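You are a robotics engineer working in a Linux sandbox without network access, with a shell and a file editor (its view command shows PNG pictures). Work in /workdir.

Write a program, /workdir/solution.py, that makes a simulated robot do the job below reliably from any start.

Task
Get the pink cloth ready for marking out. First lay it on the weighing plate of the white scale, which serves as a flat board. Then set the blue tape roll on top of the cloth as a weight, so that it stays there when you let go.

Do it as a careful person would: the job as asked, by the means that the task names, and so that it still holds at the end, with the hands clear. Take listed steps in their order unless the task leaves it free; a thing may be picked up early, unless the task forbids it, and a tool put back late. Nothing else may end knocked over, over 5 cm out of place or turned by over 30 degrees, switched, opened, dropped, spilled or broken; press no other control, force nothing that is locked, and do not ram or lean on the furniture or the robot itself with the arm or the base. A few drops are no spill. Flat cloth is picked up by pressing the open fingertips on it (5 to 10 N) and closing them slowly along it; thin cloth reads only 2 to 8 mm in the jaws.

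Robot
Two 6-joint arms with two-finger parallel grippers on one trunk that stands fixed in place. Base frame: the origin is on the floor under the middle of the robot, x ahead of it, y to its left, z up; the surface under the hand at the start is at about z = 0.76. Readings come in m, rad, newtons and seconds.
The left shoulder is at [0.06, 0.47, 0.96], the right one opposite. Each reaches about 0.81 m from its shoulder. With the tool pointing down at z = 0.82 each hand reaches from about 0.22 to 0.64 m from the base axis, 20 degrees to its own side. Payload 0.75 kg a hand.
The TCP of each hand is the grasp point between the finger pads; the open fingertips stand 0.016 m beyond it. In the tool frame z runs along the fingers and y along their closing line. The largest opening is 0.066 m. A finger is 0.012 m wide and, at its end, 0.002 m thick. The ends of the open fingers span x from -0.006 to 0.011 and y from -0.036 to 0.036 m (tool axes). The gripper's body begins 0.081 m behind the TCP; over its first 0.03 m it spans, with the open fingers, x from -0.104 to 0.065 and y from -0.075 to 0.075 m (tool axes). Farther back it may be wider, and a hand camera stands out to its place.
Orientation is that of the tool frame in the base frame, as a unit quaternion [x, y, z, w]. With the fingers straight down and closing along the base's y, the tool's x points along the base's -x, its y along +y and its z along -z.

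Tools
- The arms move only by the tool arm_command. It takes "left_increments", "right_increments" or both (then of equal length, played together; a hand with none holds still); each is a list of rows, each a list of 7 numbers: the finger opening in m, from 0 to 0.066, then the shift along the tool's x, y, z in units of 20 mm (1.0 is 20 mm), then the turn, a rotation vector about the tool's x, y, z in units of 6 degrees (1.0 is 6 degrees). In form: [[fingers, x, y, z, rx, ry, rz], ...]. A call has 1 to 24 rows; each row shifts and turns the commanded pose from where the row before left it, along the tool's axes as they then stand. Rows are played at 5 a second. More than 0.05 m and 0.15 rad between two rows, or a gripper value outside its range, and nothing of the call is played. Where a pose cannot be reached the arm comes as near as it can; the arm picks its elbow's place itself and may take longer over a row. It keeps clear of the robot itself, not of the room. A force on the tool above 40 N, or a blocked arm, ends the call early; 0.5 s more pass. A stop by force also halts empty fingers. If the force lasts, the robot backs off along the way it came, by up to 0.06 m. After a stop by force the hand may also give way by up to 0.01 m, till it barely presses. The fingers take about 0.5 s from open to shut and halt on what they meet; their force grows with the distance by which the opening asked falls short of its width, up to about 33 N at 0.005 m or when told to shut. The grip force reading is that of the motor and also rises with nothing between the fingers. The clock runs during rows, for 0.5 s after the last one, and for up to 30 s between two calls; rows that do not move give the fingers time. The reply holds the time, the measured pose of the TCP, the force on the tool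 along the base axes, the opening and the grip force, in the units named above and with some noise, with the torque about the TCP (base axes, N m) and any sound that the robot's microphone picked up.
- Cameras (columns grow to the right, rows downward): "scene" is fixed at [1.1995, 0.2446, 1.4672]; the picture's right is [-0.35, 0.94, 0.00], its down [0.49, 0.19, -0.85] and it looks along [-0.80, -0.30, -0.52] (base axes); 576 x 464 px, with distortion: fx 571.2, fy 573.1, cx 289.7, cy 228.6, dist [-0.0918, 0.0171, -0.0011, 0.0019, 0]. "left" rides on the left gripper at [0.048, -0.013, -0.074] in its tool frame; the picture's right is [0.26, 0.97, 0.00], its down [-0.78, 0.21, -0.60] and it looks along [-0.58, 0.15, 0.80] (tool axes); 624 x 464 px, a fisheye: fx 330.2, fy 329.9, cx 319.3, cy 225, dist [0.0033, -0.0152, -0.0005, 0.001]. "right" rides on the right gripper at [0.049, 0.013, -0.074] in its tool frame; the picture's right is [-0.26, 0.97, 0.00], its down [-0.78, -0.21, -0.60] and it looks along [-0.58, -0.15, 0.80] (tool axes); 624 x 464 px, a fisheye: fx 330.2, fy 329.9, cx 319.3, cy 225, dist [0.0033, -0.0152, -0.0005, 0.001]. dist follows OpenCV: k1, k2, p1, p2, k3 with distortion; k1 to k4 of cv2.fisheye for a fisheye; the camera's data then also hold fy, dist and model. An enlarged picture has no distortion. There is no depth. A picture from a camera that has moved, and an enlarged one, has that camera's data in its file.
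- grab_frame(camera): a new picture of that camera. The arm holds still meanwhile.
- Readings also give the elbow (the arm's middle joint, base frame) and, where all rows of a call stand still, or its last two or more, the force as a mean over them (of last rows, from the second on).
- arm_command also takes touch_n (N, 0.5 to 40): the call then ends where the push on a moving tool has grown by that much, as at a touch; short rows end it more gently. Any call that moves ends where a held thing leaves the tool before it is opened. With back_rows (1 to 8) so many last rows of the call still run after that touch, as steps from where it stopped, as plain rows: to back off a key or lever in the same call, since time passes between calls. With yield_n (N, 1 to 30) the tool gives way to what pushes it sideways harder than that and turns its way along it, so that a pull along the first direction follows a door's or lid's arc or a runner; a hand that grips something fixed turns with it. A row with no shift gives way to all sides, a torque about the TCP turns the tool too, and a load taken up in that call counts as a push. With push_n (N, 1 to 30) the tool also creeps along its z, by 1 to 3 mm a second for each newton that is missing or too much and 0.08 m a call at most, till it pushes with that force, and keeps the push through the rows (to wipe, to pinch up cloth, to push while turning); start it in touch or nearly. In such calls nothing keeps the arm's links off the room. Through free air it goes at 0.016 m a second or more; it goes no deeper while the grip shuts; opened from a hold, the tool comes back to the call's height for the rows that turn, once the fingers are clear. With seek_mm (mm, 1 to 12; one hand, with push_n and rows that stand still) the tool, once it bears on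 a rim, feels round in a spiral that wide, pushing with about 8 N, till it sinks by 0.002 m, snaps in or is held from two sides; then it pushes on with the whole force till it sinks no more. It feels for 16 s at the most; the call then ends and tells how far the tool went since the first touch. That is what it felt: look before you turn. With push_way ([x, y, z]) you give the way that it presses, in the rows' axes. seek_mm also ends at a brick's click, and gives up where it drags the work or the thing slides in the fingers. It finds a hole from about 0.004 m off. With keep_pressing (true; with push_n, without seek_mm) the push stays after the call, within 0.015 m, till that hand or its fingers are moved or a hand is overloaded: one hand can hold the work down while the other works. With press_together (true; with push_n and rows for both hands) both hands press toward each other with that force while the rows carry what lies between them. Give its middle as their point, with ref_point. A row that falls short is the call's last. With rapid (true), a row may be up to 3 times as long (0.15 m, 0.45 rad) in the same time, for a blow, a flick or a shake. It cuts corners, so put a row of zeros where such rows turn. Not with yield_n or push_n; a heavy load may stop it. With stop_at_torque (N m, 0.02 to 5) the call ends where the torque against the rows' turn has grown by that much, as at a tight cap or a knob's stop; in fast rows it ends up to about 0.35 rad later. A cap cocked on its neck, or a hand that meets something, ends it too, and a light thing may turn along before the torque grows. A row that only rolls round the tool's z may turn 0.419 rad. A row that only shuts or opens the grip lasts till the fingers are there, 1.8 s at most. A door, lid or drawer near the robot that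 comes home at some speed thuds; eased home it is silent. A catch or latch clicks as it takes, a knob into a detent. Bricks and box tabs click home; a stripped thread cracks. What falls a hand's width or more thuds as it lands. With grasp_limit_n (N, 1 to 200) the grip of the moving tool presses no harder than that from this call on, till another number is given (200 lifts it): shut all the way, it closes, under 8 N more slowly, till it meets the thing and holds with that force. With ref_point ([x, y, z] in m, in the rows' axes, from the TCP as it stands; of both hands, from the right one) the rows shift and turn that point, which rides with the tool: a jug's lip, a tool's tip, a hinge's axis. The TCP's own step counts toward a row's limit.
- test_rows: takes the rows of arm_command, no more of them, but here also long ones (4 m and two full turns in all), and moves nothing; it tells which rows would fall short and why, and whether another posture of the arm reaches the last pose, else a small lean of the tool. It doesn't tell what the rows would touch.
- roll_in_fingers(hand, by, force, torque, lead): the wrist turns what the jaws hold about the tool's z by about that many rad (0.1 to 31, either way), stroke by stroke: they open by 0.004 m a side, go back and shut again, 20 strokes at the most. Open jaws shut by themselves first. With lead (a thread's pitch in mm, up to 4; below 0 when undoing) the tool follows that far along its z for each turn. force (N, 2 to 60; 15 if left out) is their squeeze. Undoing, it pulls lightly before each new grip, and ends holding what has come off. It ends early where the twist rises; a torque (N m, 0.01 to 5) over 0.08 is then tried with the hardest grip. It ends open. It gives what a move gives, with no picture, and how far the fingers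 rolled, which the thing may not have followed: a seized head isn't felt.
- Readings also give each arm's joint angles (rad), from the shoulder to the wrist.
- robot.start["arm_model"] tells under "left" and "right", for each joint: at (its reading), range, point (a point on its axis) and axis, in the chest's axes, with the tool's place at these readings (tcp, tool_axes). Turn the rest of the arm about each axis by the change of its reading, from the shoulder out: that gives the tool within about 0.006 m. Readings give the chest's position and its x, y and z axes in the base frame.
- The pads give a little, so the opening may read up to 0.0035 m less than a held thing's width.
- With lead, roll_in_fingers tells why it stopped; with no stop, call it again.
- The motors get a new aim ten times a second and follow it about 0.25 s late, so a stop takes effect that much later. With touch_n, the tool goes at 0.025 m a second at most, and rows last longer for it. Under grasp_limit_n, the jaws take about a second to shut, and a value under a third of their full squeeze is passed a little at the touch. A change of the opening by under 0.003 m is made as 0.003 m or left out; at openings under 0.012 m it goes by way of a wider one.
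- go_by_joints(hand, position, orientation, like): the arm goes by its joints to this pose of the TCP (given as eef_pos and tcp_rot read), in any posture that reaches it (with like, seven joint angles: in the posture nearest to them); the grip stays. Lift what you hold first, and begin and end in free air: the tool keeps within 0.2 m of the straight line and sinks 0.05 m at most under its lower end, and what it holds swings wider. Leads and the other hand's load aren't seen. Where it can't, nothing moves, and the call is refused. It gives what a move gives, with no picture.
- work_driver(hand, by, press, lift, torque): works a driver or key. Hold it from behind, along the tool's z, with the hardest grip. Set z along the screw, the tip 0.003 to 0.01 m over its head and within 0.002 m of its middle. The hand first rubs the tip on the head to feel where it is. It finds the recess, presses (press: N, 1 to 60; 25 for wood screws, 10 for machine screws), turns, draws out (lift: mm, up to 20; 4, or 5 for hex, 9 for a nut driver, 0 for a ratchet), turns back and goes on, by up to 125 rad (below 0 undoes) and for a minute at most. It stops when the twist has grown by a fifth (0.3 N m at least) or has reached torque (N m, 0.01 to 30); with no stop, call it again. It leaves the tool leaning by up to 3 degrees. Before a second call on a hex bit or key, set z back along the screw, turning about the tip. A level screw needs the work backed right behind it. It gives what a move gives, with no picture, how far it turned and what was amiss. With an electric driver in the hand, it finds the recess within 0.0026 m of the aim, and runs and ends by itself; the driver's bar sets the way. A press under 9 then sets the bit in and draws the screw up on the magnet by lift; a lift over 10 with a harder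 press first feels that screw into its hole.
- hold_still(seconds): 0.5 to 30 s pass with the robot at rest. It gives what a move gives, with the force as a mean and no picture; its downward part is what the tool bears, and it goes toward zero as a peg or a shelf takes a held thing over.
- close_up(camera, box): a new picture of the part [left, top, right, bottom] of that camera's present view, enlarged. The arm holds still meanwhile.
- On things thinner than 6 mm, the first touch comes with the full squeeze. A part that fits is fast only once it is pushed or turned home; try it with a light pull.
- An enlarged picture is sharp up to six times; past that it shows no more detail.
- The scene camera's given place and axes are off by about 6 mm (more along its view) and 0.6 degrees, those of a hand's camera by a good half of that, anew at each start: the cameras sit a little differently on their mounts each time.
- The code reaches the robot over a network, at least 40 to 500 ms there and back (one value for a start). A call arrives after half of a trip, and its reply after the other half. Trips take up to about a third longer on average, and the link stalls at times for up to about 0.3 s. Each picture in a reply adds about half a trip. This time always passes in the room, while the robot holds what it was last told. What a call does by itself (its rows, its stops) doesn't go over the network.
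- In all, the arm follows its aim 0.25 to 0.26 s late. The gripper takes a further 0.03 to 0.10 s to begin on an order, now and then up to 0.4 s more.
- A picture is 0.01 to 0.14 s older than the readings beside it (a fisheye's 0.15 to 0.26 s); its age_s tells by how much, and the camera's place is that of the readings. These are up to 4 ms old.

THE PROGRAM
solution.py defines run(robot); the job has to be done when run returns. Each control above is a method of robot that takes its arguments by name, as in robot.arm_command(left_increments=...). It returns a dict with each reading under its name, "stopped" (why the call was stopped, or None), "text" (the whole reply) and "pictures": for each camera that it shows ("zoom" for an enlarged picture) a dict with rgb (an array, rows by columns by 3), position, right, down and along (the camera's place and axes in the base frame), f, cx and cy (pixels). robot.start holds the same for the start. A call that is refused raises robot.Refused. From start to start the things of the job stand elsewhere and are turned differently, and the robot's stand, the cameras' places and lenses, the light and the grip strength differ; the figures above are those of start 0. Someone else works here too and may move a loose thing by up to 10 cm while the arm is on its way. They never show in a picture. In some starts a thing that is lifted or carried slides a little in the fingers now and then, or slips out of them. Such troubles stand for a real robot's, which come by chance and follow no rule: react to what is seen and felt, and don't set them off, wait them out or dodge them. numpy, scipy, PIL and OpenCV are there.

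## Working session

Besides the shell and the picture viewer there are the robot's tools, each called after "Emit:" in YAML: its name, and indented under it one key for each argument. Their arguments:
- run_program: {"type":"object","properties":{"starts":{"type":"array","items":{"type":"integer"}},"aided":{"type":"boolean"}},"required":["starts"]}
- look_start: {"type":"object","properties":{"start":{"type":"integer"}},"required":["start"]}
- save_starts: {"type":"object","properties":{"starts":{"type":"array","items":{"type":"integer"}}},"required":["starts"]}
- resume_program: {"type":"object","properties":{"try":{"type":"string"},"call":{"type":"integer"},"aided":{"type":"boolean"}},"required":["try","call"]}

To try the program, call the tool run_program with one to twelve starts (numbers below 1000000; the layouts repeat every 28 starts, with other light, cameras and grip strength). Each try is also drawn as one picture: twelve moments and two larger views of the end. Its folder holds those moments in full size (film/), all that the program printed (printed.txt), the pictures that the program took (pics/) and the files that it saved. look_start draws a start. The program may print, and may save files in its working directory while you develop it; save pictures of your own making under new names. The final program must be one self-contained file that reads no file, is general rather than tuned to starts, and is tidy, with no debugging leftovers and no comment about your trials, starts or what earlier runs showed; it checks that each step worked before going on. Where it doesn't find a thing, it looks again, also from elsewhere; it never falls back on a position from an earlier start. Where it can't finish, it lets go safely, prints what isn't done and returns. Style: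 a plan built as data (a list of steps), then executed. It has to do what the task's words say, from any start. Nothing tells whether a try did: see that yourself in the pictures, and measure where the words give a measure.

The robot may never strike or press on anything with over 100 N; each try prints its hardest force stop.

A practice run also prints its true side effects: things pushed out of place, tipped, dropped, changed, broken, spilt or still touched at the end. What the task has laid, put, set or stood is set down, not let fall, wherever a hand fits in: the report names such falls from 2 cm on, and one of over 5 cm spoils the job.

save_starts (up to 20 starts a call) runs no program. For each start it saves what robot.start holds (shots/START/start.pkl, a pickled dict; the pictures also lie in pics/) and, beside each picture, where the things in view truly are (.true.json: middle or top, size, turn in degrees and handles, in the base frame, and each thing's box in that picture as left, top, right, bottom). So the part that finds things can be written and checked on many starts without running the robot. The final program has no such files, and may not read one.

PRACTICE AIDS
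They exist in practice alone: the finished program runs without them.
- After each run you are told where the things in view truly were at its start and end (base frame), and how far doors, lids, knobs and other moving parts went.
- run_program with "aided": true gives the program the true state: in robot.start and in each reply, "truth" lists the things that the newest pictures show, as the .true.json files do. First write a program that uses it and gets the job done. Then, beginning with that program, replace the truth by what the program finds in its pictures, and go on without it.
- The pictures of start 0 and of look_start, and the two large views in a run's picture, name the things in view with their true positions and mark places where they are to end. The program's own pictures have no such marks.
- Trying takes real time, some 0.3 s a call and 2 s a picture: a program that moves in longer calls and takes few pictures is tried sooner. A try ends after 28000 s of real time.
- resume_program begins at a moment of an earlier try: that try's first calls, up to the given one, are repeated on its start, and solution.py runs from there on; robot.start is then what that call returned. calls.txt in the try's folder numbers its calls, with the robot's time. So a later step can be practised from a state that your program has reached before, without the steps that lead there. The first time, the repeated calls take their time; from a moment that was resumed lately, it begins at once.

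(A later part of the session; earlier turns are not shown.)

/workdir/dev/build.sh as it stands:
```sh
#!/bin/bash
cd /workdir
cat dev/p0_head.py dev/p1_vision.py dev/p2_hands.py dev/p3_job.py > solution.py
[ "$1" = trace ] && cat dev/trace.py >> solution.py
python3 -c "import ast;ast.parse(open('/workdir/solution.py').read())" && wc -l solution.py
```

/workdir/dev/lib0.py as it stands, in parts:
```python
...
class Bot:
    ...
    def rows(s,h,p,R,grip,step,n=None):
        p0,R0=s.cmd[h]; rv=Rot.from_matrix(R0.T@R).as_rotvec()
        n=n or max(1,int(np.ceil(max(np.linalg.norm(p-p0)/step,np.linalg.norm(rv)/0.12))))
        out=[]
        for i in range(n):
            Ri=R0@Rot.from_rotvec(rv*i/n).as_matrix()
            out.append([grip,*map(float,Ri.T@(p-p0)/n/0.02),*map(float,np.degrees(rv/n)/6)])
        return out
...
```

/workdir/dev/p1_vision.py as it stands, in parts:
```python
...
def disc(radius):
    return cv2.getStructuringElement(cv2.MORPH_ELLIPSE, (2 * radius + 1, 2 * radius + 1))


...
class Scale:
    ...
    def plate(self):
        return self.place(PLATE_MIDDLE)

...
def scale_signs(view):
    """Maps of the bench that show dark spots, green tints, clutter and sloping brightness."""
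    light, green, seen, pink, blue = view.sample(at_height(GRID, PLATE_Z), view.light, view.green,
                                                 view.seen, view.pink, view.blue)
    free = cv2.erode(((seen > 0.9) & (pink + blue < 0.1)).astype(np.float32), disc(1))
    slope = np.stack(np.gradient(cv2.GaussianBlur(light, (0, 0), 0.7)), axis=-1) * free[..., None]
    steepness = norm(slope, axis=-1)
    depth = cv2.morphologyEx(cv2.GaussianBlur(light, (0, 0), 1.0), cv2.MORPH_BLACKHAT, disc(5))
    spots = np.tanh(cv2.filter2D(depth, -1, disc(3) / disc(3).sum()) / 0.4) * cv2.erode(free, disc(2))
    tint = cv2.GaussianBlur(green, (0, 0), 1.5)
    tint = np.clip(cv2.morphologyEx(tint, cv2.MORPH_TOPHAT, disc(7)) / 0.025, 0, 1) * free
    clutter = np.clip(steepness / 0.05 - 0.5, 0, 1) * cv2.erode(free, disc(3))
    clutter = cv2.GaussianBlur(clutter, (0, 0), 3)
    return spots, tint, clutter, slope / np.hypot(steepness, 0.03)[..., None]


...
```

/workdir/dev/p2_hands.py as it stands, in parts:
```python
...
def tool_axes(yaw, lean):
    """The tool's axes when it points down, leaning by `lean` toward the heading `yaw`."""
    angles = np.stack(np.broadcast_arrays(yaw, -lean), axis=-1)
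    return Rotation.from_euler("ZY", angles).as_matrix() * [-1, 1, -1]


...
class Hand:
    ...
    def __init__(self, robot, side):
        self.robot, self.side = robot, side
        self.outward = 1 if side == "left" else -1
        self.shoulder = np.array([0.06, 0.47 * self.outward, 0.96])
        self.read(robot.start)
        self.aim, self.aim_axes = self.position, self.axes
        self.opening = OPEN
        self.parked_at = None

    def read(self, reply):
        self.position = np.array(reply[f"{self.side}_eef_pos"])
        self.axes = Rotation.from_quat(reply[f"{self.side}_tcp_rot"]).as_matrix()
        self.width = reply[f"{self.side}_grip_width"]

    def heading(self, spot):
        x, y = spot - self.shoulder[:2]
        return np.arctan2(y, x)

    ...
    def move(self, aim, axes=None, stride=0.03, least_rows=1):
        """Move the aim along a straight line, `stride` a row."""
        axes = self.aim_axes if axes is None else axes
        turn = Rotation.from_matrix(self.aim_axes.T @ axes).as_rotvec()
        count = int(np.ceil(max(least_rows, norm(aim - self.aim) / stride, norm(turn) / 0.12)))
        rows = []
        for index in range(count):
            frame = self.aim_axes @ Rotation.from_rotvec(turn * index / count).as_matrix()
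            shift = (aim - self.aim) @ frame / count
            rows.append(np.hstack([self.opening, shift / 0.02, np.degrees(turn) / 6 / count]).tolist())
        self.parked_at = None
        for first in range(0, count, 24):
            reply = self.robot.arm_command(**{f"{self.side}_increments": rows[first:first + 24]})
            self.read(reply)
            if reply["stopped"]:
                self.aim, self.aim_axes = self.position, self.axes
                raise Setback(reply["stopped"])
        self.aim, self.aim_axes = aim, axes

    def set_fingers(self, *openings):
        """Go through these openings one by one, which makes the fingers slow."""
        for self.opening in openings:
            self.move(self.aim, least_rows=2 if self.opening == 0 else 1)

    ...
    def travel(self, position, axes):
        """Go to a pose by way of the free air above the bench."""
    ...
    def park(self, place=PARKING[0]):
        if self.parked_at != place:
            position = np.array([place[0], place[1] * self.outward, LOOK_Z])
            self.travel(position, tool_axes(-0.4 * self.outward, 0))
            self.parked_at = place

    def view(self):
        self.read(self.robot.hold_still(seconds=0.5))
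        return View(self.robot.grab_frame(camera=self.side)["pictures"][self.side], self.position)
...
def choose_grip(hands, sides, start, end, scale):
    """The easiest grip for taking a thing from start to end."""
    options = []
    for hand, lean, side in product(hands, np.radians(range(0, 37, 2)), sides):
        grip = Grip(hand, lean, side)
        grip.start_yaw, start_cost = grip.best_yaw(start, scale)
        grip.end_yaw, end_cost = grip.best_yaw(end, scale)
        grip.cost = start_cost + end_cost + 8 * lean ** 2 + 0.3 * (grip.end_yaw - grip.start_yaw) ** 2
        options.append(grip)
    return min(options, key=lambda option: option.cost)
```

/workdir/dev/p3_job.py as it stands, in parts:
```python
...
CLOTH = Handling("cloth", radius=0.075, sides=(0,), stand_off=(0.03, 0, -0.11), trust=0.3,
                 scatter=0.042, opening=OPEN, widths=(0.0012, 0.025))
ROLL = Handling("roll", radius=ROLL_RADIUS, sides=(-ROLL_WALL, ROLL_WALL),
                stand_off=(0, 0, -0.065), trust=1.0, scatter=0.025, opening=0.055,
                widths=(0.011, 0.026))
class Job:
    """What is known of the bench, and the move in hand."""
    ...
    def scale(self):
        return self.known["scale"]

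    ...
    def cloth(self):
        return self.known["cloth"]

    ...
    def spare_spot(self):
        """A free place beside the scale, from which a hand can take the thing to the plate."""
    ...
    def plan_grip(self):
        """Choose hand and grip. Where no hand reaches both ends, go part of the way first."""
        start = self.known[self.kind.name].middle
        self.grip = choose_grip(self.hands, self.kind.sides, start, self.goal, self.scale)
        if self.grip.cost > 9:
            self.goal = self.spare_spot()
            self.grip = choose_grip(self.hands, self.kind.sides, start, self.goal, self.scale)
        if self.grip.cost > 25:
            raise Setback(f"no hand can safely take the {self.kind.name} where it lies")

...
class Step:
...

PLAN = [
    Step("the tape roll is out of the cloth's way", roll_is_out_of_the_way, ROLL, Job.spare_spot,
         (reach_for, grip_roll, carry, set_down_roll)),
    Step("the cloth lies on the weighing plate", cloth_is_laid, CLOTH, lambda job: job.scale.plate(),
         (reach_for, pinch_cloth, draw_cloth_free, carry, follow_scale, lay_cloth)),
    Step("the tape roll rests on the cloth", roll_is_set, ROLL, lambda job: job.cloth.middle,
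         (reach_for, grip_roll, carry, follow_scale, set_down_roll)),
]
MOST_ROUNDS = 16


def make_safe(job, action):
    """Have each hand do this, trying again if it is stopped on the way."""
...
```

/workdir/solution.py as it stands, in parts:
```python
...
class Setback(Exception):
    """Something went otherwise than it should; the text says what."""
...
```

```bash
cd /workdir && python3 - <<'E'
p='dev/p2_hands.py'; s=open(p).read()
old=s[s.index("        rows = []\n        for index in range(count):"):s.index("    def set_fingers")]
new='''        rows = []
        for index in range(count):
            frame = self.aim_axes @ Rotation.from_rotvec(turn * index / count).as_matrix()
            step = np.hstack([(aim - self.aim) @ frame / 0.02, np.degrees(turn) / 6]) / count
            rows.append([self.opening, *step.tolist()])
        self.parked_at = None
        for first in range(0, count, 24):
            reply = self.robot.arm_command(**{f"{self.side}_increments": rows[first:first + 24]})
            self.read(reply)
            if reply["stopped"]:
                self.aim_at_readings()
                raise Setback(reply["stopped"])
        self.aim, self.aim_axes = aim, axes
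        if norm(self.position - aim) > 0.055:
            self.aim_at_readings()
            raise Setback(f"the {self.side} hand fell short of its aim")

'''
s=s.replace(old,new)
s=s.replace('''        self.read(robot.start)
        self.aim, self.aim_axes = self.position, self.axes
''','''        self.read(robot.start)
        self.aim_at_readings()
''')
s=s.replace('''    def heading(self, spot):
''','''    def aim_at_readings(self):
        """After a stop, or where the arm fell short, its command stays where it has got to."""
        self.aim, self.aim_axes = self.position, self.axes

    def heading(self, spot):
''')
s=s.replace('''            self.travel(position, tool_axes(-0.4 * self.outward, 0))
            self.parked_at = place
''','''            self.travel(position, tool_axes(-0.4 * self.outward, 0))
            if norm(self.position - self.aim) > 0.02:
                self.aim_at_readings()
            self.parked_at = place
''')
s=s.replace('''        grip.cost = start_cost + end_cost + 8 * lean ** 2 + 0.3 * (grip.end_yaw - grip.start_yaw) ** 2
''','''        twist = grip.end_yaw - grip.start_yaw
        grip.cost = start_cost + end_cost + 8 * lean ** 2 + 0.3 * twist ** 2
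''')
open(p,'w').write(s)

p='dev/p3_job.py'; s=open(p).read()
old=s[s.index("        if self.grip.cost > 9:\n"):s.index("        if self.grip.cost > 25:")]
new='''        if self.grip.cost > 9 and norm((halfway := self.spare_spot()) - start) > 0.05:
            self.goal = halfway
            self.grip = choose_grip(self.hands, self.kind.sides, start, self.goal, self.scale)
'''
s=s.replace(old,new)
old=s[s.index("PLAN = [\n"):s.index("MOST_ROUNDS = 16")]
new='''PLAN = [
    Step(aim="the tape roll is out of the cloth's way", holds=roll_is_out_of_the_way,
         kind=ROLL, goal=Job.spare_spot,
         work=(reach_for, grip_roll, carry, set_down_roll)),
    Step(aim="the cloth lies on the weighing plate", holds=cloth_is_laid,
         kind=CLOTH, goal=lambda job: job.scale.plate(),
         work=(reach_for, pinch_cloth, draw_cloth_free, carry, follow_scale, lay_cloth)),
    Step(aim="the tape roll rests on the cloth", holds=roll_is_set,
         kind=ROLL, goal=lambda job: job.cloth.middle,
         work=(reach_for, grip_roll, carry, follow_scale, set_down_roll)),
]
'''
s=s.replace(old,new)
open(p,'w').write(s)

p='dev/p1_vision.py'; s=open(p).read()
s=s.replace('''    spots = np.tanh(cv2.filter2D(depth, -1, disc(3) / disc(3).sum()) / 0.4) * cv2.erode(free, disc(2))
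''','''    depth = cv2.filter2D(depth, -1, disc(3) / disc(3).sum())
    spots = np.tanh(depth / 0.4) * cv2.erode(free, disc(2))
''')
open(p,'w').write(s)

p='dev/trace.py'; s=open(p).read()
import re
s=re.sub(r"MODES = \{.*\}\n","MODES = {}\n",s)
open(p,'w').write(s)
E
dev/build.sh && awk 'length>100{print FILENAME": "FNR": "length}' solution.py; python3 -m pyflakes solution.py 2>&1 | head; python3 --version; grep -n "trace\|truth\|debug\|open(" solution.py
```

```text
983 solution.py
python3.13: No module named pyflakes
Python 3.13.15
```

```bash
cd /workdir && python3 - <<'E'
import ast,re,collections
src=open('solution.py').read(); t=ast.parse(src)
names=collections.Counter(re.findall(r'[A-Za-z_]\w*',src))
for n in ast.walk(t):
    if isinstance(n,(ast.FunctionDef,ast.ClassDef)) and names[n.name]<2: print('unused def',n.name)
    if isinstance(n,ast.Name) and isinstance(n.ctx,ast.Store) and names[n.id]<2: print('unused name',n.id)
    if isinstance(n,(ast.Import,ast.ImportFrom)):
        for a in n.names:
            if names[a.asname or a.name]<2: print('unused import',a.name)
E
cp solution.py dev/solution_v17.py
```

```text
unused def run
```

Emit:
run_program:
  starts: [200,201,202,203,204,205,206,207,208,209,210,211]

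```text
start 200: the program ran to its end; ended at 125 s after 97 calls; force stops 0; side effects: none; picture: runs/017_start200/film.png
truly, at the start (base frame, m): pink cloth middle [0.531, -0.201, 0.778], its own corners [[0.526, -0.195, 0.761], [0.551, -0.219, 0.761], [0.544, -0.195, 0.761], [0.515, -0.188, 0.761]], 31% lying open; kitchen scale pan top [0.483, -0.01, 0.778], turned -90.0 degrees; masking tape middle [0.395, -0.249, 0.772], turned 18.0 degrees; kitchen scale tare button middle [0.379, -0.065, 0.779], slid to -0.0 (shut 0.0, open 0.002); kitchen scale middle [0.465, -0.01, 0.769], turned -90.0 degrees; fan shell middle [0.451, -0.514, 0.797], turned 31.0 degrees; fan shell middle [0.542, -0.498, 0.809], turned -67.0 degrees; foam tray middle [0.475, -0.525, 0.785], turned -88.0 degrees; fan shell middle [0.579, -0.503, 0.824], turned -71.0 degrees; socket lead middle [0.438, 0.406, 0.783], turned to -80.0 degrees (shut 0.0, open 105.0); wired fan shell middle [0.44, 0.41, 0.777], turned 4.0 degrees
truly, at the end (base frame, m): pink cloth middle [0.483, -0.009, 0.782], its own corners [[0.478, -0.012, 0.779], [0.476, -0.001, 0.78], [0.509, -0.011, 0.779], [0.475, -0.016, 0.779]], 37% lying open; kitchen scale pan top [0.483, -0.01, 0.778], turned -90.0 degrees; masking tape middle [0.468, -0.017, 0.795], turned -3.0 degrees; socket lead middle [0.438, 0.406, 0.783], turned to -80.0 degrees (shut 0.0, open 105.0); wired fan shell middle [0.44, 0.41, 0.777], turned 4.0 degrees; passed tote middle [0.435, 0.44, 0.79], turned -92.0 degrees; socket lead middle [0.438, 0.484, 0.783], turned to -80.0 degrees (shut 0.0, open 105.0); wired fan shell middle [0.44, 0.485, 0.777], turned -2.0 degrees; fan shell middle [0.451, -0.514, 0.797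], turned 31.0 degrees; foam tray middle [0.475, -0.525, 0.785], turned -88.0 degrees; fan shell middle [0.542, -0.498, 0.809], turned -67.0 degrees; fan shell middle [0.579, -0.503, 0.824], turned -71.0 degrees; kitchen scale tare button middle [0.379, -0.065, 0.779], slid to -0.0 (shut 0.0, open 0.002); small button middle [0.354, -0.678, 0.785], turned -121.0 degrees; small button middle [0.362, -0.682, 0.784], turned -106.0 degrees; small button middle [0.375, -0.684, 0.787], turned 100.0 degrees
truly, parts that move: kitchen scale tare button slides from 0 (shut) to 2 (open) mm: -0 at the start, -0 to -0 on the way, -0 at the end; socket lead turns from 0 (shut) to 105 (open) degrees: -80 at the start, -80 to -80 on the way, -80 at the end; socket lead turns from 0 (shut) to 105 (open) degrees: -80 at the start, -80 to -80 on the way, -80 at the end; socket lead turns from 0 (shut) to 105 (open) degrees: -80 at the start, -80 to -80 on the way, -80 at the end
Working so that the cloth lies on the weighing plate.
Working so that the tape roll rests on the cloth.
Done: the cloth lies on the plate with the tape roll on it.

start 201: the program ran to its end; ended at 173 s after 144 calls; force stops 0; side effects: none; picture: runs/017_start201/film.png
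truly, at the start (base frame, m): pink cloth middle [0.431, -0.001, 0.778], its own corners [[0.426, 0.005, 0.761], [0.451, -0.019, 0.761], [0.444, 0.005, 0.761], [0.415, 0.012, 0.761]], 31% lying open; kitchen scale pan top [0.345, 0.19, 0.778], turned -90.0 degrees; masking tape middle [0.257, -0.111, 0.772], turned -8.0 degrees; kitchen scale tare button middle [0.241, 0.135, 0.779], slid to -0.0 (shut 0.0, open 0.002); kitchen scale middle [0.327, 0.19, 0.769], turned -90.0 degrees; fan shell middle [0.442, -0.298, 0.809], turned -67.0 degrees; fan shell middle [0.479, -0.303, 0.824], turned -71.0 degrees; fan shell middle [0.35, -0.314, 0.797], turned 31.0 degrees; foam tray middle [0.375, -0.325, 0.785], turned -88.0 degrees
truly, at the end (base frame, m): pink cloth middle [0.307, 0.181, 0.783], its own corners [[0.307, 0.187, 0.78], [0.379, 0.117, 0.779], [0.302, 0.184, 0.779], [0.299, 0.204, 0.779]], 46% lying open; kitchen scale pan top [0.345, 0.19, 0.778], turned -90.0 degrees; masking tape middle [0.331, 0.186, 0.794], turned 28.0 degrees; fan shell middle [0.35, -0.314, 0.797], turned 31.0 degrees; foam tray middle [0.375, -0.325, 0.785], turned -88.0 degrees; small button middle [0.275, -0.484, 0.787], turned 100.0 degrees; small button middle [0.292, -0.493, 0.789], turned -38.0 degrees; small button middle [0.295, -0.483, 0.782], turned 15.0 degrees; small button middle [0.277, -0.482, 0.783], turned 53.0 degrees; fan shell middle [0.442, -0.298, 0.809], turned -67.0 degrees; small button middle [0.253, -0.478, 0.785], turned -121.0 degrees; small button middle [0.262, -0.482, 0.784], turned -106.0 degrees; small button middle [0.285, -0.485, 0.781], turned -62.0 degrees; small button middle [0.267, -0.483, 0.782], turned 1.0 degrees; small button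 middle [0.303, -0.488, 0.782], turned 32.0 degrees; fan shell middle [0.479, -0.303, 0.824], turned -71.0 degrees
truly, parts that move: kitchen scale tare button slides from 0 (shut) to 2 (open) mm: -0 at the start, -0 to -0 on the way, -0 at the end; socket lead turns from 0 (shut) to 105 (open) degrees: -80 at the start, -80 to -80 on the way, -80 at the end; socket lead turns from 0 (shut) to 105 (open) degrees: -80 at the start, -80 to -80 on the way, -80 at the end
Working so that the cloth lies on the weighing plate.
Working so that the tape roll rests on the cloth.
Working so that the tape roll rests on the cloth.
Done: the cloth lies on the plate with the tape roll on it.

start 202: the program ran to its end; ended at 192 s after 142 calls; force stops 0; side effects: none; picture: runs/017_start202/film.png
truly, at the start (base frame, m): pink cloth middle [0.431, -0.051, 0.778], its own corners [[0.426, -0.045, 0.761], [0.451, -0.069, 0.761], [0.444, -0.045, 0.761], [0.415, -0.038, 0.761]], 31% lying open; kitchen scale pan top [0.342, 0.14, 0.778], turned -90.0 degrees; masking tape middle [0.277, -0.095, 0.772], turned 39.0 degrees; kitchen scale tare button middle [0.238, 0.085, 0.779], slid to -0.0 (shut 0.0, open 0.002); kitchen scale middle [0.324, 0.14, 0.769], turned -90.0 degrees; fan shell middle [0.35, -0.364, 0.797], turned 31.0 degrees; fan shell middle [0.442, -0.348, 0.809], turned -67.0 degrees; fan shell middle [0.479, -0.353, 0.824], turned -71.0 degrees; foam tray middle [0.375, -0.375, 0.785], turned -88.0 degrees
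truly, at the end (base frame, m): pink cloth middle [0.303, 0.133, 0.783], its own corners [[0.317, 0.14, 0.78], [0.381, 0.059, 0.787], [0.296, 0.137, 0.779], [0.275, 0.151, 0.779]], 45% lying open; kitchen scale pan top [0.342, 0.14, 0.778], turned -90.0 degrees; masking tape middle [0.322, 0.149, 0.793], turned 57.0 degrees; fan shell middle [0.35, -0.364, 0.797], turned 31.0 degrees; foam tray middle [0.375, -0.375, 0.785], turned -88.0 degrees; fan shell middle [0.442, -0.348, 0.809], turned -67.0 degrees; fan shell middle [0.479, -0.353, 0.824], turned -71.0 degrees; small button middle [0.275, -0.534, 0.787], turned 100.0 degrees; small button middle [0.253, -0.528, 0.785], turned -121.0 degrees; small button middle [0.295, -0.533, 0.782], turned 15.0 degrees; small button middle [0.277, -0.532, 0.783], turned 53.0 degrees; small button middle [0.262, -0.532, 0.784], turned -106.0 degrees; small button middle [0.292, -0.543, 0.789], turned -38.0 degrees; small button middle [0.267, -0.533, 0.782], turned 1.0 degrees; small button middle [0.285, -0.535, 0.781], turned -62.0 degrees; small button middle [0.303, -0.538, 0.782], turned 32.0 degrees
truly, parts that move: kitchen scale tare button slides from 0 (shut) to 2 (open) mm: -0 at the start, -0 to -0 on the way, -0 at the end; socket lead turns from 0 (shut) to 105 (open) degrees: -80 at the start, -80 to -80 on the way, -80 at the end; socket lead turns from 0 (shut) to 105 (open) degrees: -80 at the start, -80 to -80 on the way, -80 at the end
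Working so that the cloth lies on the weighing plate.
Working so that the tape roll rests on the cloth.
Working so that the tape roll rests on the cloth.
Done: the cloth lies on the plate with the tape roll on it.

start 203: the program ran to its end; ended at 217 s after 143 calls; force stops 0; side effects: none; picture: runs/017_start203/film.png
truly, at the start (base frame, m): pink cloth middle [0.431, -0.001, 0.778], its own corners [[0.426, 0.005, 0.761], [0.451, -0.019, 0.761], [0.444, 0.005, 0.761], [0.415, 0.012, 0.761]], 31% lying open; kitchen scale pan top [0.342, 0.19, 0.778], turned -90.0 degrees; masking tape middle [0.285, -0.044, 0.772], turned 174.0 degrees; kitchen scale middle [0.324, 0.19, 0.769], turned -90.0 degrees; fan shell middle [0.35, -0.314, 0.797], turned 31.0 degrees; fan shell middle [0.442, -0.298, 0.809], turned -67.0 degrees; fan shell middle [0.479, -0.303, 0.824], turned -71.0 degrees; kitchen scale tare button middle [0.238, 0.135, 0.779], slid to -0.0 (shut 0.0, open 0.002); foam tray middle [0.375, -0.325, 0.785], turned -88.0 degrees; small button middle [0.295, -0.483, 0.782], turned 15.0 degrees; small button middle [0.275, -0.484, 0.787], turned 100.0 degrees; small button middle [0.253, -0.478, 0.785], turned -121.0 degrees; small button middle [0.277, -0.482, 0.783], turned 53.0 degrees; small button middle [0.262, -0.482, 0.784], turned -106.0 degrees; small button middle [0.285, -0.485, 0.781], turned -62.0 degrees; small button middle [0.303, -0.488, 0.782], turned 32.0 degrees
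truly, at the end (base frame, m): pink cloth middle [0.338, 0.187, 0.783], its own corners [[0.338, 0.197, 0.784], [0.424, 0.107, 0.78], [0.357, 0.167, 0.78], [0.273, 0.221, 0.794]], 45% lying open; kitchen scale pan top [0.342, 0.19, 0.778], turned -90.0 degrees; masking tape middle [0.348, 0.195, 0.794], turned 174.0 degrees; fan shell middle [0.35, -0.314, 0.797], turned 31.0 degrees; foam tray middle [0.375, -0.325, 0.785], turned -88.0 degrees; small button middle [0.275, -0.484, 0.787], turned 100.0 degrees; fan shell middle [0.442, -0.298, 0.809], turned -67.0 degrees; small button middle [0.295, -0.483, 0.782], turned 15.0 degrees; small button middle [0.277, -0.482, 0.783], turned 53.0 degrees; small button middle [0.292, -0.493, 0.789], turned -38.0 degrees; small button middle [0.253, -0.478, 0.785], turned -121.0 degrees; small button middle [0.262, -0.482, 0.784], turned -106.0 degrees; small button middle [0.285, -0.485, 0.781], turned -62.0 degrees; small button middle [0.267, -0.483, 0.782], turned 1.0 degrees; small button middle [0.303, -0.488, 0.782], turned 32.0 degrees; fan shell middle [0.479, -0.303, 0.824], turned -71.0 degrees
truly, parts that move: kitchen scale tare button slides from 0 (shut) to 2 (open) mm: -0 at the start, -0 to -0 on the way, -0 at the end; socket lead turns from 0 (shut) to 105 (open) degrees: -80 at the start, -80 to -80 on the way, -80 at the end; socket lead turns from 0 (shut) to 105 (open) degrees: -80 at the start, -80 to -80 on the way, -80 at the end
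Working so that the cloth lies on the weighing plate.
Setback: the cloth is not in the fingers
Working so that the cloth lies on the weighing plate.
Working so that the tape roll rests on the cloth.
Done: the cloth lies on the plate with the tape roll on it.

start 204: the program ran to its end; ended at 209 s after 144 calls; force stops 0; side effects: none; picture: runs/017_start204/film.png
truly, at the start (base frame, m): pink cloth middle [0.431, -0.151, 0.778], its own corners [[0.426, -0.145, 0.761], [0.451, -0.169, 0.761], [0.444, -0.145, 0.761], [0.415, -0.138, 0.761]], 31% lying open; kitchen scale pan top [0.368, 0.054, 0.778], turned -90.0 degrees; masking tape middle [0.282, -0.232, 0.772], turned -13.0 degrees; fan shell middle [0.479, -0.453, 0.824], turned -71.0 degrees; kitchen scale tare button middle [0.264, -0.001, 0.779], slid to -0.0 (shut 0.0, open 0.002); fan shell middle [0.442, -0.448, 0.809], turned -67.0 degrees; fan shell middle [0.35, -0.464, 0.797], turned 31.0 degrees; kitchen scale middle [0.35, 0.054, 0.769], turned -90.0 degrees; foam tray middle [0.375, -0.475, 0.785], turned -88.0 degrees; small button middle [0.295, -0.633, 0.782], turned 15.0 degrees; small button middle [0.275, -0.634, 0.787], turned 100.0 degrees; small button middle [0.277, -0.632, 0.783], turned 53.0 degrees; small button middle [0.253, -0.628, 0.785], turned -121.0 degrees; small button middle [0.303, -0.638, 0.782], turned 32.0 degrees; small button middle [0.285, -0.635, 0.781], turned -62.0 degrees; small button middle [0.292, -0.643, 0.789], turned -38.0 degrees
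truly, at the end (base frame, m): pink cloth middle [0.374, 0.079, 0.783], its own corners [[0.382, 0.059, 0.782], [0.402, 0.084, 0.779], [0.407, 0.102, 0.778], [0.397, 0.072, 0.779]], 41% lying open; kitchen scale pan top [0.368, 0.054, 0.778], turned -90.0 degrees; masking tape middle [0.357, 0.07, 0.795], turned -64.0 degrees; fan shell middle [0.35, -0.464, 0.797], turned 31.0 degrees; socket lead middle [0.338, 0.456, 0.783], turned to -80.0 degrees (shut 0.0, open 105.0); wired fan shell middle [0.34, 0.46, 0.777], turned 4.0 degrees; fan shell middle [0.442, -0.448, 0.809], turned -67.0 degrees; foam tray middle [0.375, -0.475, 0.785], turned -88.0 degrees; passed tote middle [0.335, 0.49, 0.79], turned -92.0 degrees; fan shell middle [0.479, -0.453, 0.824], turned -71.0 degrees; socket lead middle [0.338, 0.534, 0.783], turned to -80.0 degrees (shut 0.0, open 105.0); wired fan shell middle [0.34, 0.535, 0.777], turned -2.0 degrees; small button middle [0.253, -0.628, 0.785], turned -121.0 degrees; small button middle [0.275, -0.634, 0.787], turned 100.0 degrees; small button middle [0.295, -0.633, 0.782], turned 15.0 degrees; small button middle [0.277, -0.632, 0.783], turned 53.0 degrees
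truly, parts that move: kitchen scale tare button slides from 0 (shut) to 2 (open) mm: -0 at the start, -0 to -0 on the way, -0 at the end; socket lead turns from 0 (shut) to 105 (open) degrees: -80 at the start, -80 to -80 on the way, -80 at the end; socket lead turns from 0 (shut) to 105 (open) degrees: -80 at the start, -80 to -80 on the way, -80 at the end; socket lead turns from 0 (shut) to 105 (open) degrees: -80 at the start, -80 to -80 on the way, -80 at the end
Working so that the cloth lies on the weighing plate.
Working so that the tape roll rests on the cloth.
Working so that the tape roll rests on the cloth.
Done: the cloth lies on the plate with the tape roll on it.

start 205: the program ran to its end; ended at 132 s after 102 calls; force stops 0; side effects: none; picture: runs/017_start205/film.png
truly, at the start (base frame, m): pink cloth middle [0.431, -0.051, 0.778], its own corners [[0.426, -0.045, 0.761], [0.451, -0.069, 0.761], [0.444, -0.045, 0.761], [0.415, -0.038, 0.761]], 31% lying open; kitchen scale pan top [0.33, 0.14, 0.778], turned -90.0 degrees; masking tape middle [0.309, -0.162, 0.772], turned 97.0 degrees; fan shell middle [0.479, -0.353, 0.824], turned -71.0 degrees; fan shell middle [0.442, -0.348, 0.809], turned -67.0 degrees; kitchen scale middle [0.312, 0.14, 0.769], turned -90.0 degrees; fan shell middle [0.351, -0.364, 0.797], turned 31.0 degrees; foam tray middle [0.375, -0.375, 0.785], turned -88.0 degrees; kitchen scale tare button middle [0.226, 0.085, 0.779], slid to -0.0 (shut 0.0, open 0.002); small button middle [0.295, -0.532, 0.782], turned 15.0 degrees; small button middle [0.303, -0.538, 0.782], turned 32.0 degrees; small button middle [0.292, -0.543, 0.789], turned -38.0 degrees; small button middle [0.275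, -0.534, 0.787], turned 100.0 degrees; small button middle [0.277, -0.532, 0.783], turned 53.0 degrees; small button middle [0.286, -0.535, 0.781], turned -62.0 degrees; small button middle [0.306, -0.55, 0.782], turned 49.0 degrees
truly, at the end (base frame, m): pink cloth middle [0.322, 0.142, 0.783], its own corners [[0.328, 0.133, 0.78], [0.377, 0.091, 0.779], [0.312, 0.151, 0.78], [0.311, 0.146, 0.779]], 38% lying open; kitchen scale pan top [0.33, 0.14, 0.778], turned -90.0 degrees; masking tape middle [0.329, 0.13, 0.795], turned 75.0 degrees; fan shell middle [0.351, -0.364, 0.797], turned 31.0 degrees; foam tray middle [0.375, -0.375, 0.785], turned -88.0 degrees; fan shell middle [0.442, -0.348, 0.809], turned -67.0 degrees; fan shell middle [0.479, -0.353, 0.824], turned -71.0 degrees; small button middle [0.275, -0.534, 0.787], turned 100.0 degrees; small button middle [0.295, -0.532, 0.782], turned 15.0 degrees; small button middle [0.254, -0.528, 0.785], turned -121.0 degrees; small button middle [0.277, -0.532, 0.783], turned 53.0 degrees; small button middle [0.262, -0.532, 0.784], turned -106.0 degrees; small button middle [0.292, -0.543, 0.789], turned -38.0 degrees; small button middle [0.286, -0.535, 0.781], turned -62.0 degrees; small button middle [0.267, -0.533, 0.782], turned 1.0 degrees; small button middle [0.303, -0.538, 0.782], turned 32.0 degrees
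truly, parts that move: kitchen scale tare button slides from 0 (shut) to 2 (open) mm: -0 at the start, -0 to -0 on the way, -0 at the end; socket lead turns from 0 (shut) to 105 (open) degrees: -80 at the start, -80 to -80 on the way, -80 at the end; socket lead turns from 0 (shut) to 105 (open) degrees: -80 at the start, -80 to -80 on the way, -80 at the end; socket lead turns from 0 (shut) to 105 (open) degrees: -80 at the start, -80 to -80 on the way, -80 at the end
Working so that the cloth lies on the weighing plate.
Working so that the tape roll rests on the cloth.
Done: the cloth lies on the plate with the tape roll on it.

start 206: the program ran to its end; ended at 143 s after 99 calls; force stops 0; side effects: none; picture: runs/017_start206/film.png
truly, at the start (base frame, m): pink cloth middle [0.431, -0.051, 0.778], its own corners [[0.426, -0.045, 0.761], [0.451, -0.069, 0.761], [0.444, -0.045, 0.761], [0.415, -0.038, 0.761]], 31% lying open; kitchen scale pan top [0.329, 0.14, 0.778], turned -90.0 degrees; masking tape middle [0.286, -0.103, 0.772], turned -23.0 degrees; kitchen scale middle [0.311, 0.14, 0.769], turned -90.0 degrees; kitchen scale tare button middle [0.225, 0.085, 0.779], slid to -0.0 (shut 0.0, open 0.002); fan shell middle [0.35, -0.364, 0.797], turned 31.0 degrees; fan shell middle [0.442, -0.348, 0.809], turned -67.0 degrees; fan shell middle [0.479, -0.353, 0.824], turned -71.0 degrees; foam tray middle [0.375, -0.375, 0.785], turned -88.0 degrees; socket lead middle [0.338, 0.556, 0.783], turned to -80.0 degrees (shut 0.0, open 105.0)
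truly, at the end (base frame, m): pink cloth middle [0.303, 0.141, 0.784], its own corners [[0.301, 0.159, 0.781], [0.337, 0.038, 0.77], [0.277, 0.141, 0.779], [0.291, 0.192, 0.779]], 35% lying open; kitchen scale pan top [0.329, 0.14, 0.778], turned -90.0 degrees; masking tape middle [0.312, 0.143, 0.793], turned -3.0 degrees; fan shell middle [0.35, -0.364, 0.797], turned 31.0 degrees; foam tray middle [0.375, -0.375, 0.785], turned -88.0 degrees; fan shell middle [0.442, -0.348, 0.809], turned -67.0 degrees; fan shell middle [0.479, -0.353, 0.824], turned -71.0 degrees; small button middle [0.275, -0.534, 0.787], turned 100.0 degrees; small button middle [0.295, -0.533, 0.782], turned 15.0 degrees; small button middle [0.277, -0.532, 0.783], turned 53.0 degrees; small button middle [0.253, -0.528, 0.785], turned -121.0 degrees; small button middle [0.292, -0.543, 0.789], turned -38.0 degrees; small button middle [0.262, -0.532, 0.784], turned -106.0 degrees; small button middle [0.285, -0.535, 0.781], turned -62.0 degrees; small button middle [0.267, -0.533, 0.782], turned 1.0 degrees; small button middle [0.303, -0.538, 0.782], turned 32.0 degrees
truly, parts that move: kitchen scale tare button slides from 0 (shut) to 2 (open) mm: -0 at the start, -0 to -0 on the way, -0 at the end; socket lead turns from 0 (shut) to 105 (open) degrees: -80 at the start, -80 to -80 on the way, -80 at the end; socket lead turns from 0 (shut) to 105 (open) degrees: -80 at the start, -80 to -80 on the way, -80 at the end; socket lead turns from 0 (shut) to 105 (open) degrees: -80 at the start, -80 to -80 on the way, -80 at the end
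Working so that the cloth lies on the weighing plate.
Working so that the tape roll rests on the cloth.
Done: the cloth lies on the plate with the tape roll on it.

start 207: the program ran to its end; ended at 159 s after 100 calls; force stops 0; side effects: none; picture: runs/017_start207/film.png
truly, at the start (base frame, m): pink cloth middle [0.431, -0.201, 0.778], its own corners [[0.426, -0.195, 0.761], [0.451, -0.219, 0.761], [0.444, -0.195, 0.761], [0.415, -0.188, 0.761]], 31% lying open; kitchen scale pan top [0.368, 0.019, 0.778], turned -90.0 degrees; masking tape middle [0.289, -0.17, 0.772], turned -153.0 degrees; fan shell middle [0.442, -0.498, 0.809], turned -67.0 degrees; fan shell middle [0.351, -0.514, 0.797], turned 31.0 degrees; fan shell middle [0.479, -0.503, 0.824], turned -71.0 degrees; kitchen scale tare button middle [0.264, -0.036, 0.779], slid to -0.0 (shut 0.0, open 0.002); kitchen scale middle [0.35, 0.019, 0.769], turned -90.0 degrees; foam tray middle [0.375, -0.525, 0.785], turned -88.0 degrees; small button middle [0.295, -0.682, 0.782], turned 15.0 degrees; small button middle [0.275, -0.684, 0.787], turned 100.0 degrees; small button middle [0.277, -0.682, 0.783], turned 53.0 degrees; small button middle [0.254, -0.678, 0.785], turned -121.0 degrees; small button middle [0.303, -0.688, 0.782], turned 32.0 degrees; small button middle [0.286, -0.685, 0.781], turned -62.0 degrees; small button middle [0.262, -0.682, 0.784], turned -106.0 degrees
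truly, at the end (base frame, m): pink cloth middle [0.365, 0.013, 0.782], its own corners [[0.358, 0.008, 0.783], [0.359, 0.02, 0.779], [0.404, 0.014, 0.779], [0.357, 0.015, 0.779]], 38% lying open; kitchen scale pan top [0.368, 0.019, 0.778], turned -90.0 degrees; masking tape middle [0.372, 0.018, 0.795], turned 165.0 degrees; wired fan shell middle [0.34, 0.41, 0.777], turned 4.0 degrees; passed tote middle [0.335, 0.44, 0.79], turned -92.0 degrees; fan shell middle [0.351, -0.514, 0.797], turned 31.0 degrees; fan shell middle [0.442, -0.498, 0.809], turned -67.0 degrees; foam tray middle [0.375, -0.525, 0.785], turned -88.0 degrees; fan shell middle [0.479, -0.503, 0.824], turned -71.0 degrees; small button middle [0.254, -0.678, 0.785], turned -121.0 degrees; small button middle [0.275, -0.684, 0.787], turned 100.0 degrees; small button middle [0.295, -0.682, 0.782], turned 15.0 degrees; small button middle [0.277, -0.682, 0.783], turned 53.0 degrees; small button middle [0.262, -0.682, 0.784], turned -106.0 degrees; kitchen scale tare button middle [0.264, -0.036, 0.779], slid to -0.0 (shut 0.0, open 0.002); small button middle [0.267, -0.683, 0.782], turned 1.0 degrees
truly, parts that move: kitchen scale tare button slides from 0 (shut) to 2 (open) mm: -0 at the start, -0 to -0 on the way, -0 at the end; socket lead turns from 0 (shut) to 105 (open) degrees: -80 at the start, -80 to -80 on the way, -80 at the end; socket lead turns from 0 (shut) to 105 (open) degrees: -80 at the start, -80 to -80 on the way, -80 at the end
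Working so that the cloth lies on the weighing plate.
Working so that the tape roll rests on the cloth.
Done: the cloth lies on the plate with the tape roll on it.

start 208: the program ran to its end; ended at 140 s after 93 calls; force stops 0; side effects: none; picture: runs/017_start208/film.png
truly, at the start (base frame, m): pink cloth middle [0.481, -0.201, 0.778], its own corners [[0.476, -0.195, 0.761], [0.501, -0.219, 0.761], [0.494, -0.195, 0.761], [0.465, -0.188, 0.761]], 31% lying open; kitchen scale pan top [0.392, -0.01, 0.778], turned -90.0 degrees; masking tape middle [0.316, -0.205, 0.772], turned -86.0 degrees; kitchen scale middle [0.374, -0.01, 0.769], turned -90.0 degrees; kitchen scale tare button middle [0.288, -0.065, 0.779], slid to -0.0 (shut 0.0, open 0.002); fan shell middle [0.529, -0.503, 0.824], turned -71.0 degrees; fan shell middle [0.492, -0.498, 0.809], turned -67.0 degrees; fan shell middle [0.4, -0.514, 0.797], turned 31.0 degrees; foam tray middle [0.425, -0.525, 0.785], turned -88.0 degrees; small button middle [0.345, -0.683, 0.782], turned 15.0 degrees; small button middle [0.325, -0.684, 0.787], turned 100.0 degrees; small button middle [0.327, -0.682, 0.783], turned 53.0 degrees; small button middle [0.341, -0.693, 0.789], turned -38.0 degrees; small button middle [0.353, -0.688, 0.782], turned 32.0 degrees; small button middle [0.303, -0.678, 0.785], turned -121.0 degrees; small button middle [0.335, -0.685, 0.781], turned -62.0 degrees
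truly, at the end (base frame, m): pink cloth middle [0.394, -0.01, 0.782], its own corners [[0.386, -0.009, 0.792], [0.403, -0.01, 0.779], [0.448, 0.005, 0.779], [0.387, -0.022, 0.787]], 34% lying open; kitchen scale pan top [0.392, -0.01, 0.778], turned -90.0 degrees; masking tape middle [0.396, -0.017, 0.795], turned -100.0 degrees; socket lead middle [0.388, 0.406, 0.783], turned to -80.0 degrees (shut 0.0, open 105.0); wired fan shell middle [0.39, 0.41, 0.777], turned 4.0 degrees; passed tote middle [0.385, 0.44, 0.79], turned -92.0 degrees; socket lead middle [0.388, 0.484, 0.783], turned to -80.0 degrees (shut 0.0, open 105.0); wired fan shell middle [0.39, 0.485, 0.777], turned -2.0 degrees; fan shell middle [0.4, -0.514, 0.797], turned 31.0 degrees; foam tray middle [0.425, -0.525, 0.785], turned -88.0 degrees; fan shell middle [0.492, -0.498, 0.809], turned -67.0 degrees; fan shell middle [0.529, -0.503, 0.824], turned -71.0 degrees; kitchen scale tare button middle [0.288, -0.065, 0.779], slid to -0.0 (shut 0.0, open 0.002); small button middle [0.303, -0.678, 0.785], turned -121.0 degrees; small button middle [0.325, -0.684, 0.787], turned 100.0 degrees; small button middle [0.312, -0.682, 0.784], turned -106.0 degrees
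truly, parts that move: kitchen scale tare button slides from 0 (shut) to 2 (open) mm: -0 at the start, -0 to -0 on the way, -0 at the end; socket lead turns from 0 (shut) to 105 (open) degrees: -80 at the start, -80 to -80 on the way, -80 at the end; socket lead turns from 0 (shut) to 105 (open) degrees: -80 at the start, -80 to -80 on the way, -80 at the end
Working so that the cloth lies on the weighing plate.
Working so that the tape roll rests on the cloth.
Done: the cloth lies on the plate with the tape roll on it.

start 209: the program ran to its end; ended at 214 s after 148 calls; force stops 0; side effects: none; picture: runs/017_start209/film.png
truly, at the start (base frame, m): pink cloth middle [0.481, -0.101, 0.778], its own corners [[0.476, -0.095, 0.761], [0.501, -0.119, 0.761], [0.494, -0.095, 0.761], [0.465, -0.088, 0.761]], 31% lying open; kitchen scale pan top [0.418, 0.118, 0.778], turned -90.0 degrees; masking tape middle [0.32, -0.054, 0.772], turned 95.0 degrees; kitchen scale tare button middle [0.314, 0.063, 0.779], slid to -0.0 (shut 0.0, open 0.002); kitchen scale middle [0.4, 0.118, 0.769], turned -90.0 degrees; fan shell middle [0.401, -0.414, 0.797], turned 31.0 degrees
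truly, at the end (base frame, m): pink cloth middle [0.417, 0.102, 0.784], its own corners [[0.414, 0.125, 0.791], [0.416, 0.023, 0.783], [0.37, 0.08, 0.779], [0.384, 0.167, 0.784]], 33% lying open; kitchen scale pan top [0.418, 0.118, 0.778], turned -90.0 degrees; masking tape middle [0.41, 0.101, 0.795], turned 88.0 degrees; fan shell middle [0.401, -0.414, 0.797], turned 31.0 degrees; foam tray middle [0.425, -0.425, 0.785], turned -88.0 degrees; socket lead middle [0.388, 0.506, 0.783], turned to -80.0 degrees (shut 0.0, open 105.0); fan shell middle [0.492, -0.398, 0.809], turned -67.0 degrees; wired fan shell middle [0.39, 0.51, 0.777], turned 4.0 degrees; fan shell middle [0.529, -0.403, 0.824], turned -71.0 degrees; charging socket middle [0.413, 0.512, 0.77], turned 4.0 degrees; passed tote middle [0.385, 0.54, 0.79], turned -92.0 degrees; small button middle [0.304, -0.578, 0.785], turned -121.0 degrees; small button middle [0.325, -0.584, 0.787], turned 100.0 degrees; small button middle [0.312, -0.582, 0.784], turned -106.0 degrees; small button middle [0.327, -0.582, 0.783], turned 53.0 degrees; small button middle [0.317, -0.583, 0.782], turned 1.0 degrees
truly, parts that move: kitchen scale tare button slides from 0 (shut) to 2 (open) mm: -0 at the start, -0 to -0 on the way, -0 at the end; socket lead turns from 0 (shut) to 105 (open) degrees: -80 at the start, -80 to -80 on the way, -80 at the end; socket lead turns from 0 (shut) to 105 (open) degrees: -80 at the start, -80 to -80 on the way, -80 at the end; socket lead turns from 0 (shut) to 105 (open) degrees: -0 at the start, -80 to -0 on the way, -80 at the end
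Working so that the cloth lies on the weighing plate.
Setback: stopped in row 3 (right hand): the held thing left the tool; the commanded pose is now the measured one
Working so that the cloth lies on the weighing plate.
Working so that the tape roll rests on the cloth.
Done: the cloth lies on the plate with the tape roll on it.

start 210: the program ran to its end; ended at 147 s after 98 calls; force stops 0; side effects: none; picture: runs/017_start210/film.png
truly, at the start (base frame, m): pink cloth middle [0.431, -0.101, 0.778], its own corners [[0.426, -0.095, 0.761], [0.451, -0.119, 0.761], [0.444, -0.095, 0.761], [0.415, -0.088, 0.761]], 31% lying open; kitchen scale pan top [0.331, 0.09, 0.778], turned -90.0 degrees; masking tape middle [0.269, -0.098, 0.772], turned 175.0 degrees; kitchen scale middle [0.313, 0.09, 0.769], turned -90.0 degrees; kitchen scale tare button middle [0.227, 0.035, 0.779], slid to -0.0 (shut 0.0, open 0.002); fan shell middle [0.35, -0.414, 0.797], turned 31.0 degrees; fan shell middle [0.442, -0.398, 0.809], turned -67.0 degrees; fan shell middle [0.479, -0.403, 0.824], turned -71.0 degrees; foam tray middle [0.375, -0.425, 0.785], turned -88.0 degrees
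truly, at the end (base frame, m): pink cloth middle [0.34, 0.094, 0.782], its own corners [[0.327, 0.097, 0.784], [0.415, 0.07, 0.792], [0.351, 0.082, 0.779], [0.33, 0.099, 0.78]], 40% lying open; kitchen scale pan top [0.331, 0.09, 0.778], turned -90.0 degrees; masking tape middle [0.343, 0.111, 0.795], turned -160.0 degrees; fan shell middle [0.35, -0.414, 0.797], turned 31.0 degrees; foam tray middle [0.375, -0.425, 0.785], turned -88.0 degrees; fan shell middle [0.442, -0.398, 0.809], turned -67.0 degrees; fan shell middle [0.479, -0.403, 0.824], turned -71.0 degrees; socket lead middle [0.338, 0.506, 0.783], turned to -80.0 degrees (shut 0.0, open 105.0); wired fan shell middle [0.34, 0.51, 0.777], turned 4.0 degrees; charging socket middle [0.364, 0.512, 0.77], turned 4.0 degrees; passed tote middle [0.335, 0.54, 0.79], turned -92.0 degrees; small button middle [0.275, -0.584, 0.787], turned 100.0 degrees; small button middle [0.253, -0.578, 0.785], turned -121.0 degrees; small button middle [0.295, -0.583, 0.782], turned 15.0 degrees; small button middle [0.277, -0.582, 0.783], turned 53.0 degrees; small button middle [0.262, -0.582, 0.784], turned -106.0 degrees
truly, parts that move: kitchen scale tare button slides from 0 (shut) to 2 (open) mm: -0 at the start, -0 to -0 on the way, -0 at the end; socket lead turns from 0 (shut) to 105 (open) degrees: -80 at the start, -80 to -80 on the way, -80 at the end; socket lead turns from 0 (shut) to 105 (open) degrees: -80 at the start, -80 to -80 on the way, -80 at the end; socket lead turns from 0 (shut) to 105 (open) degrees: -80 at the start, -80 to -80 on the way, -80 at the end
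Working so that the cloth lies on the weighing plate.
Working so that the tape roll rests on the cloth.
Done: the cloth lies on the plate with the tape roll on it.

start 211: the program ran to its end; ended at 185 s after 134 calls; force stops 0; side effects: none; picture: runs/017_start211/film.png
truly, at the start (base frame, m): pink cloth middle [0.481, -0.001, 0.778], its own corners [[0.476, 0.005, 0.761], [0.501, -0.019, 0.761], [0.494, 0.005, 0.761], [0.465, 0.012, 0.761]], 31% lying open; kitchen scale pan top [0.39, 0.19, 0.778], turned -90.0 degrees; masking tape middle [0.311, 0.01, 0.772], turned -16.0 degrees; kitchen scale tare button middle [0.286, 0.135, 0.779], slid to -0.0 (shut 0.0, open 0.002); kitchen scale middle [0.372, 0.19, 0.769], turned -90.0 degrees; fan shell middle [0.401, -0.314, 0.797], turned 31.0 degrees; fan shell middle [0.492, -0.298, 0.809], turned -67.0 degrees; fan shell middle [0.529, -0.303, 0.824], turned -71.0 degrees; foam tray middle [0.425, -0.325, 0.785], turned -88.0 degrees
truly, at the end (base frame, m): pink cloth middle [0.393, 0.18, 0.784], its own corners [[0.387, 0.206, 0.79], [0.432, 0.088, 0.774], [0.353, 0.159, 0.779], [0.342, 0.216, 0.785]], 29% lying open; kitchen scale pan top [0.39, 0.19, 0.778], turned -90.0 degrees; masking tape middle [0.4, 0.179, 0.795], turned 1.0 degrees; fan shell middle [0.401, -0.314, 0.797], turned 31.0 degrees; small button middle [0.304, -0.478, 0.785], turned -121.0 degrees; small button middle [0.325, -0.484, 0.787], turned 100.0 degrees; small button middle [0.312, -0.482, 0.784], turned -106.0 degrees; small button middle [0.317, -0.483, 0.782], turned 1.0 degrees; small button middle [0.342, -0.493, 0.789], turned -38.0 degrees; small button middle [0.345, -0.482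, 0.782], turned 15.0 degrees; foam tray middle [0.425, -0.325, 0.785], turned -88.0 degrees; small button middle [0.298, -0.49, 0.784], turned -44.0 degrees; small button middle [0.302, -0.486, 0.78], turned -13.0 degrees; small button middle [0.336, -0.485, 0.781], turned -62.0 degrees; small button middle [0.353, -0.488, 0.782], turned 32.0 degrees; small button middle [0.317, -0.496, 0.782], turned -127.0 degrees
truly, parts that move: kitchen scale tare button slides from 0 (shut) to 2 (open) mm: -0 at the start, -0 to -0 on the way, -0 at the end; socket lead turns from 0 (shut) to 105 (open) degrees: -80 at the start, -80 to -80 on the way, -80 at the end; socket lead turns from 0 (shut) to 105 (open) degrees: -80 at the start, -80 to -80 on the way, -80 at the end
Working so that the cloth lies on the weighing plate.
Setback: the cloth is not in the fingers
Working so that the cloth lies on the weighing plate.
Working so that the tape roll rests on the cloth.
Done: the cloth lies on the plate with the tape roll on it.
```

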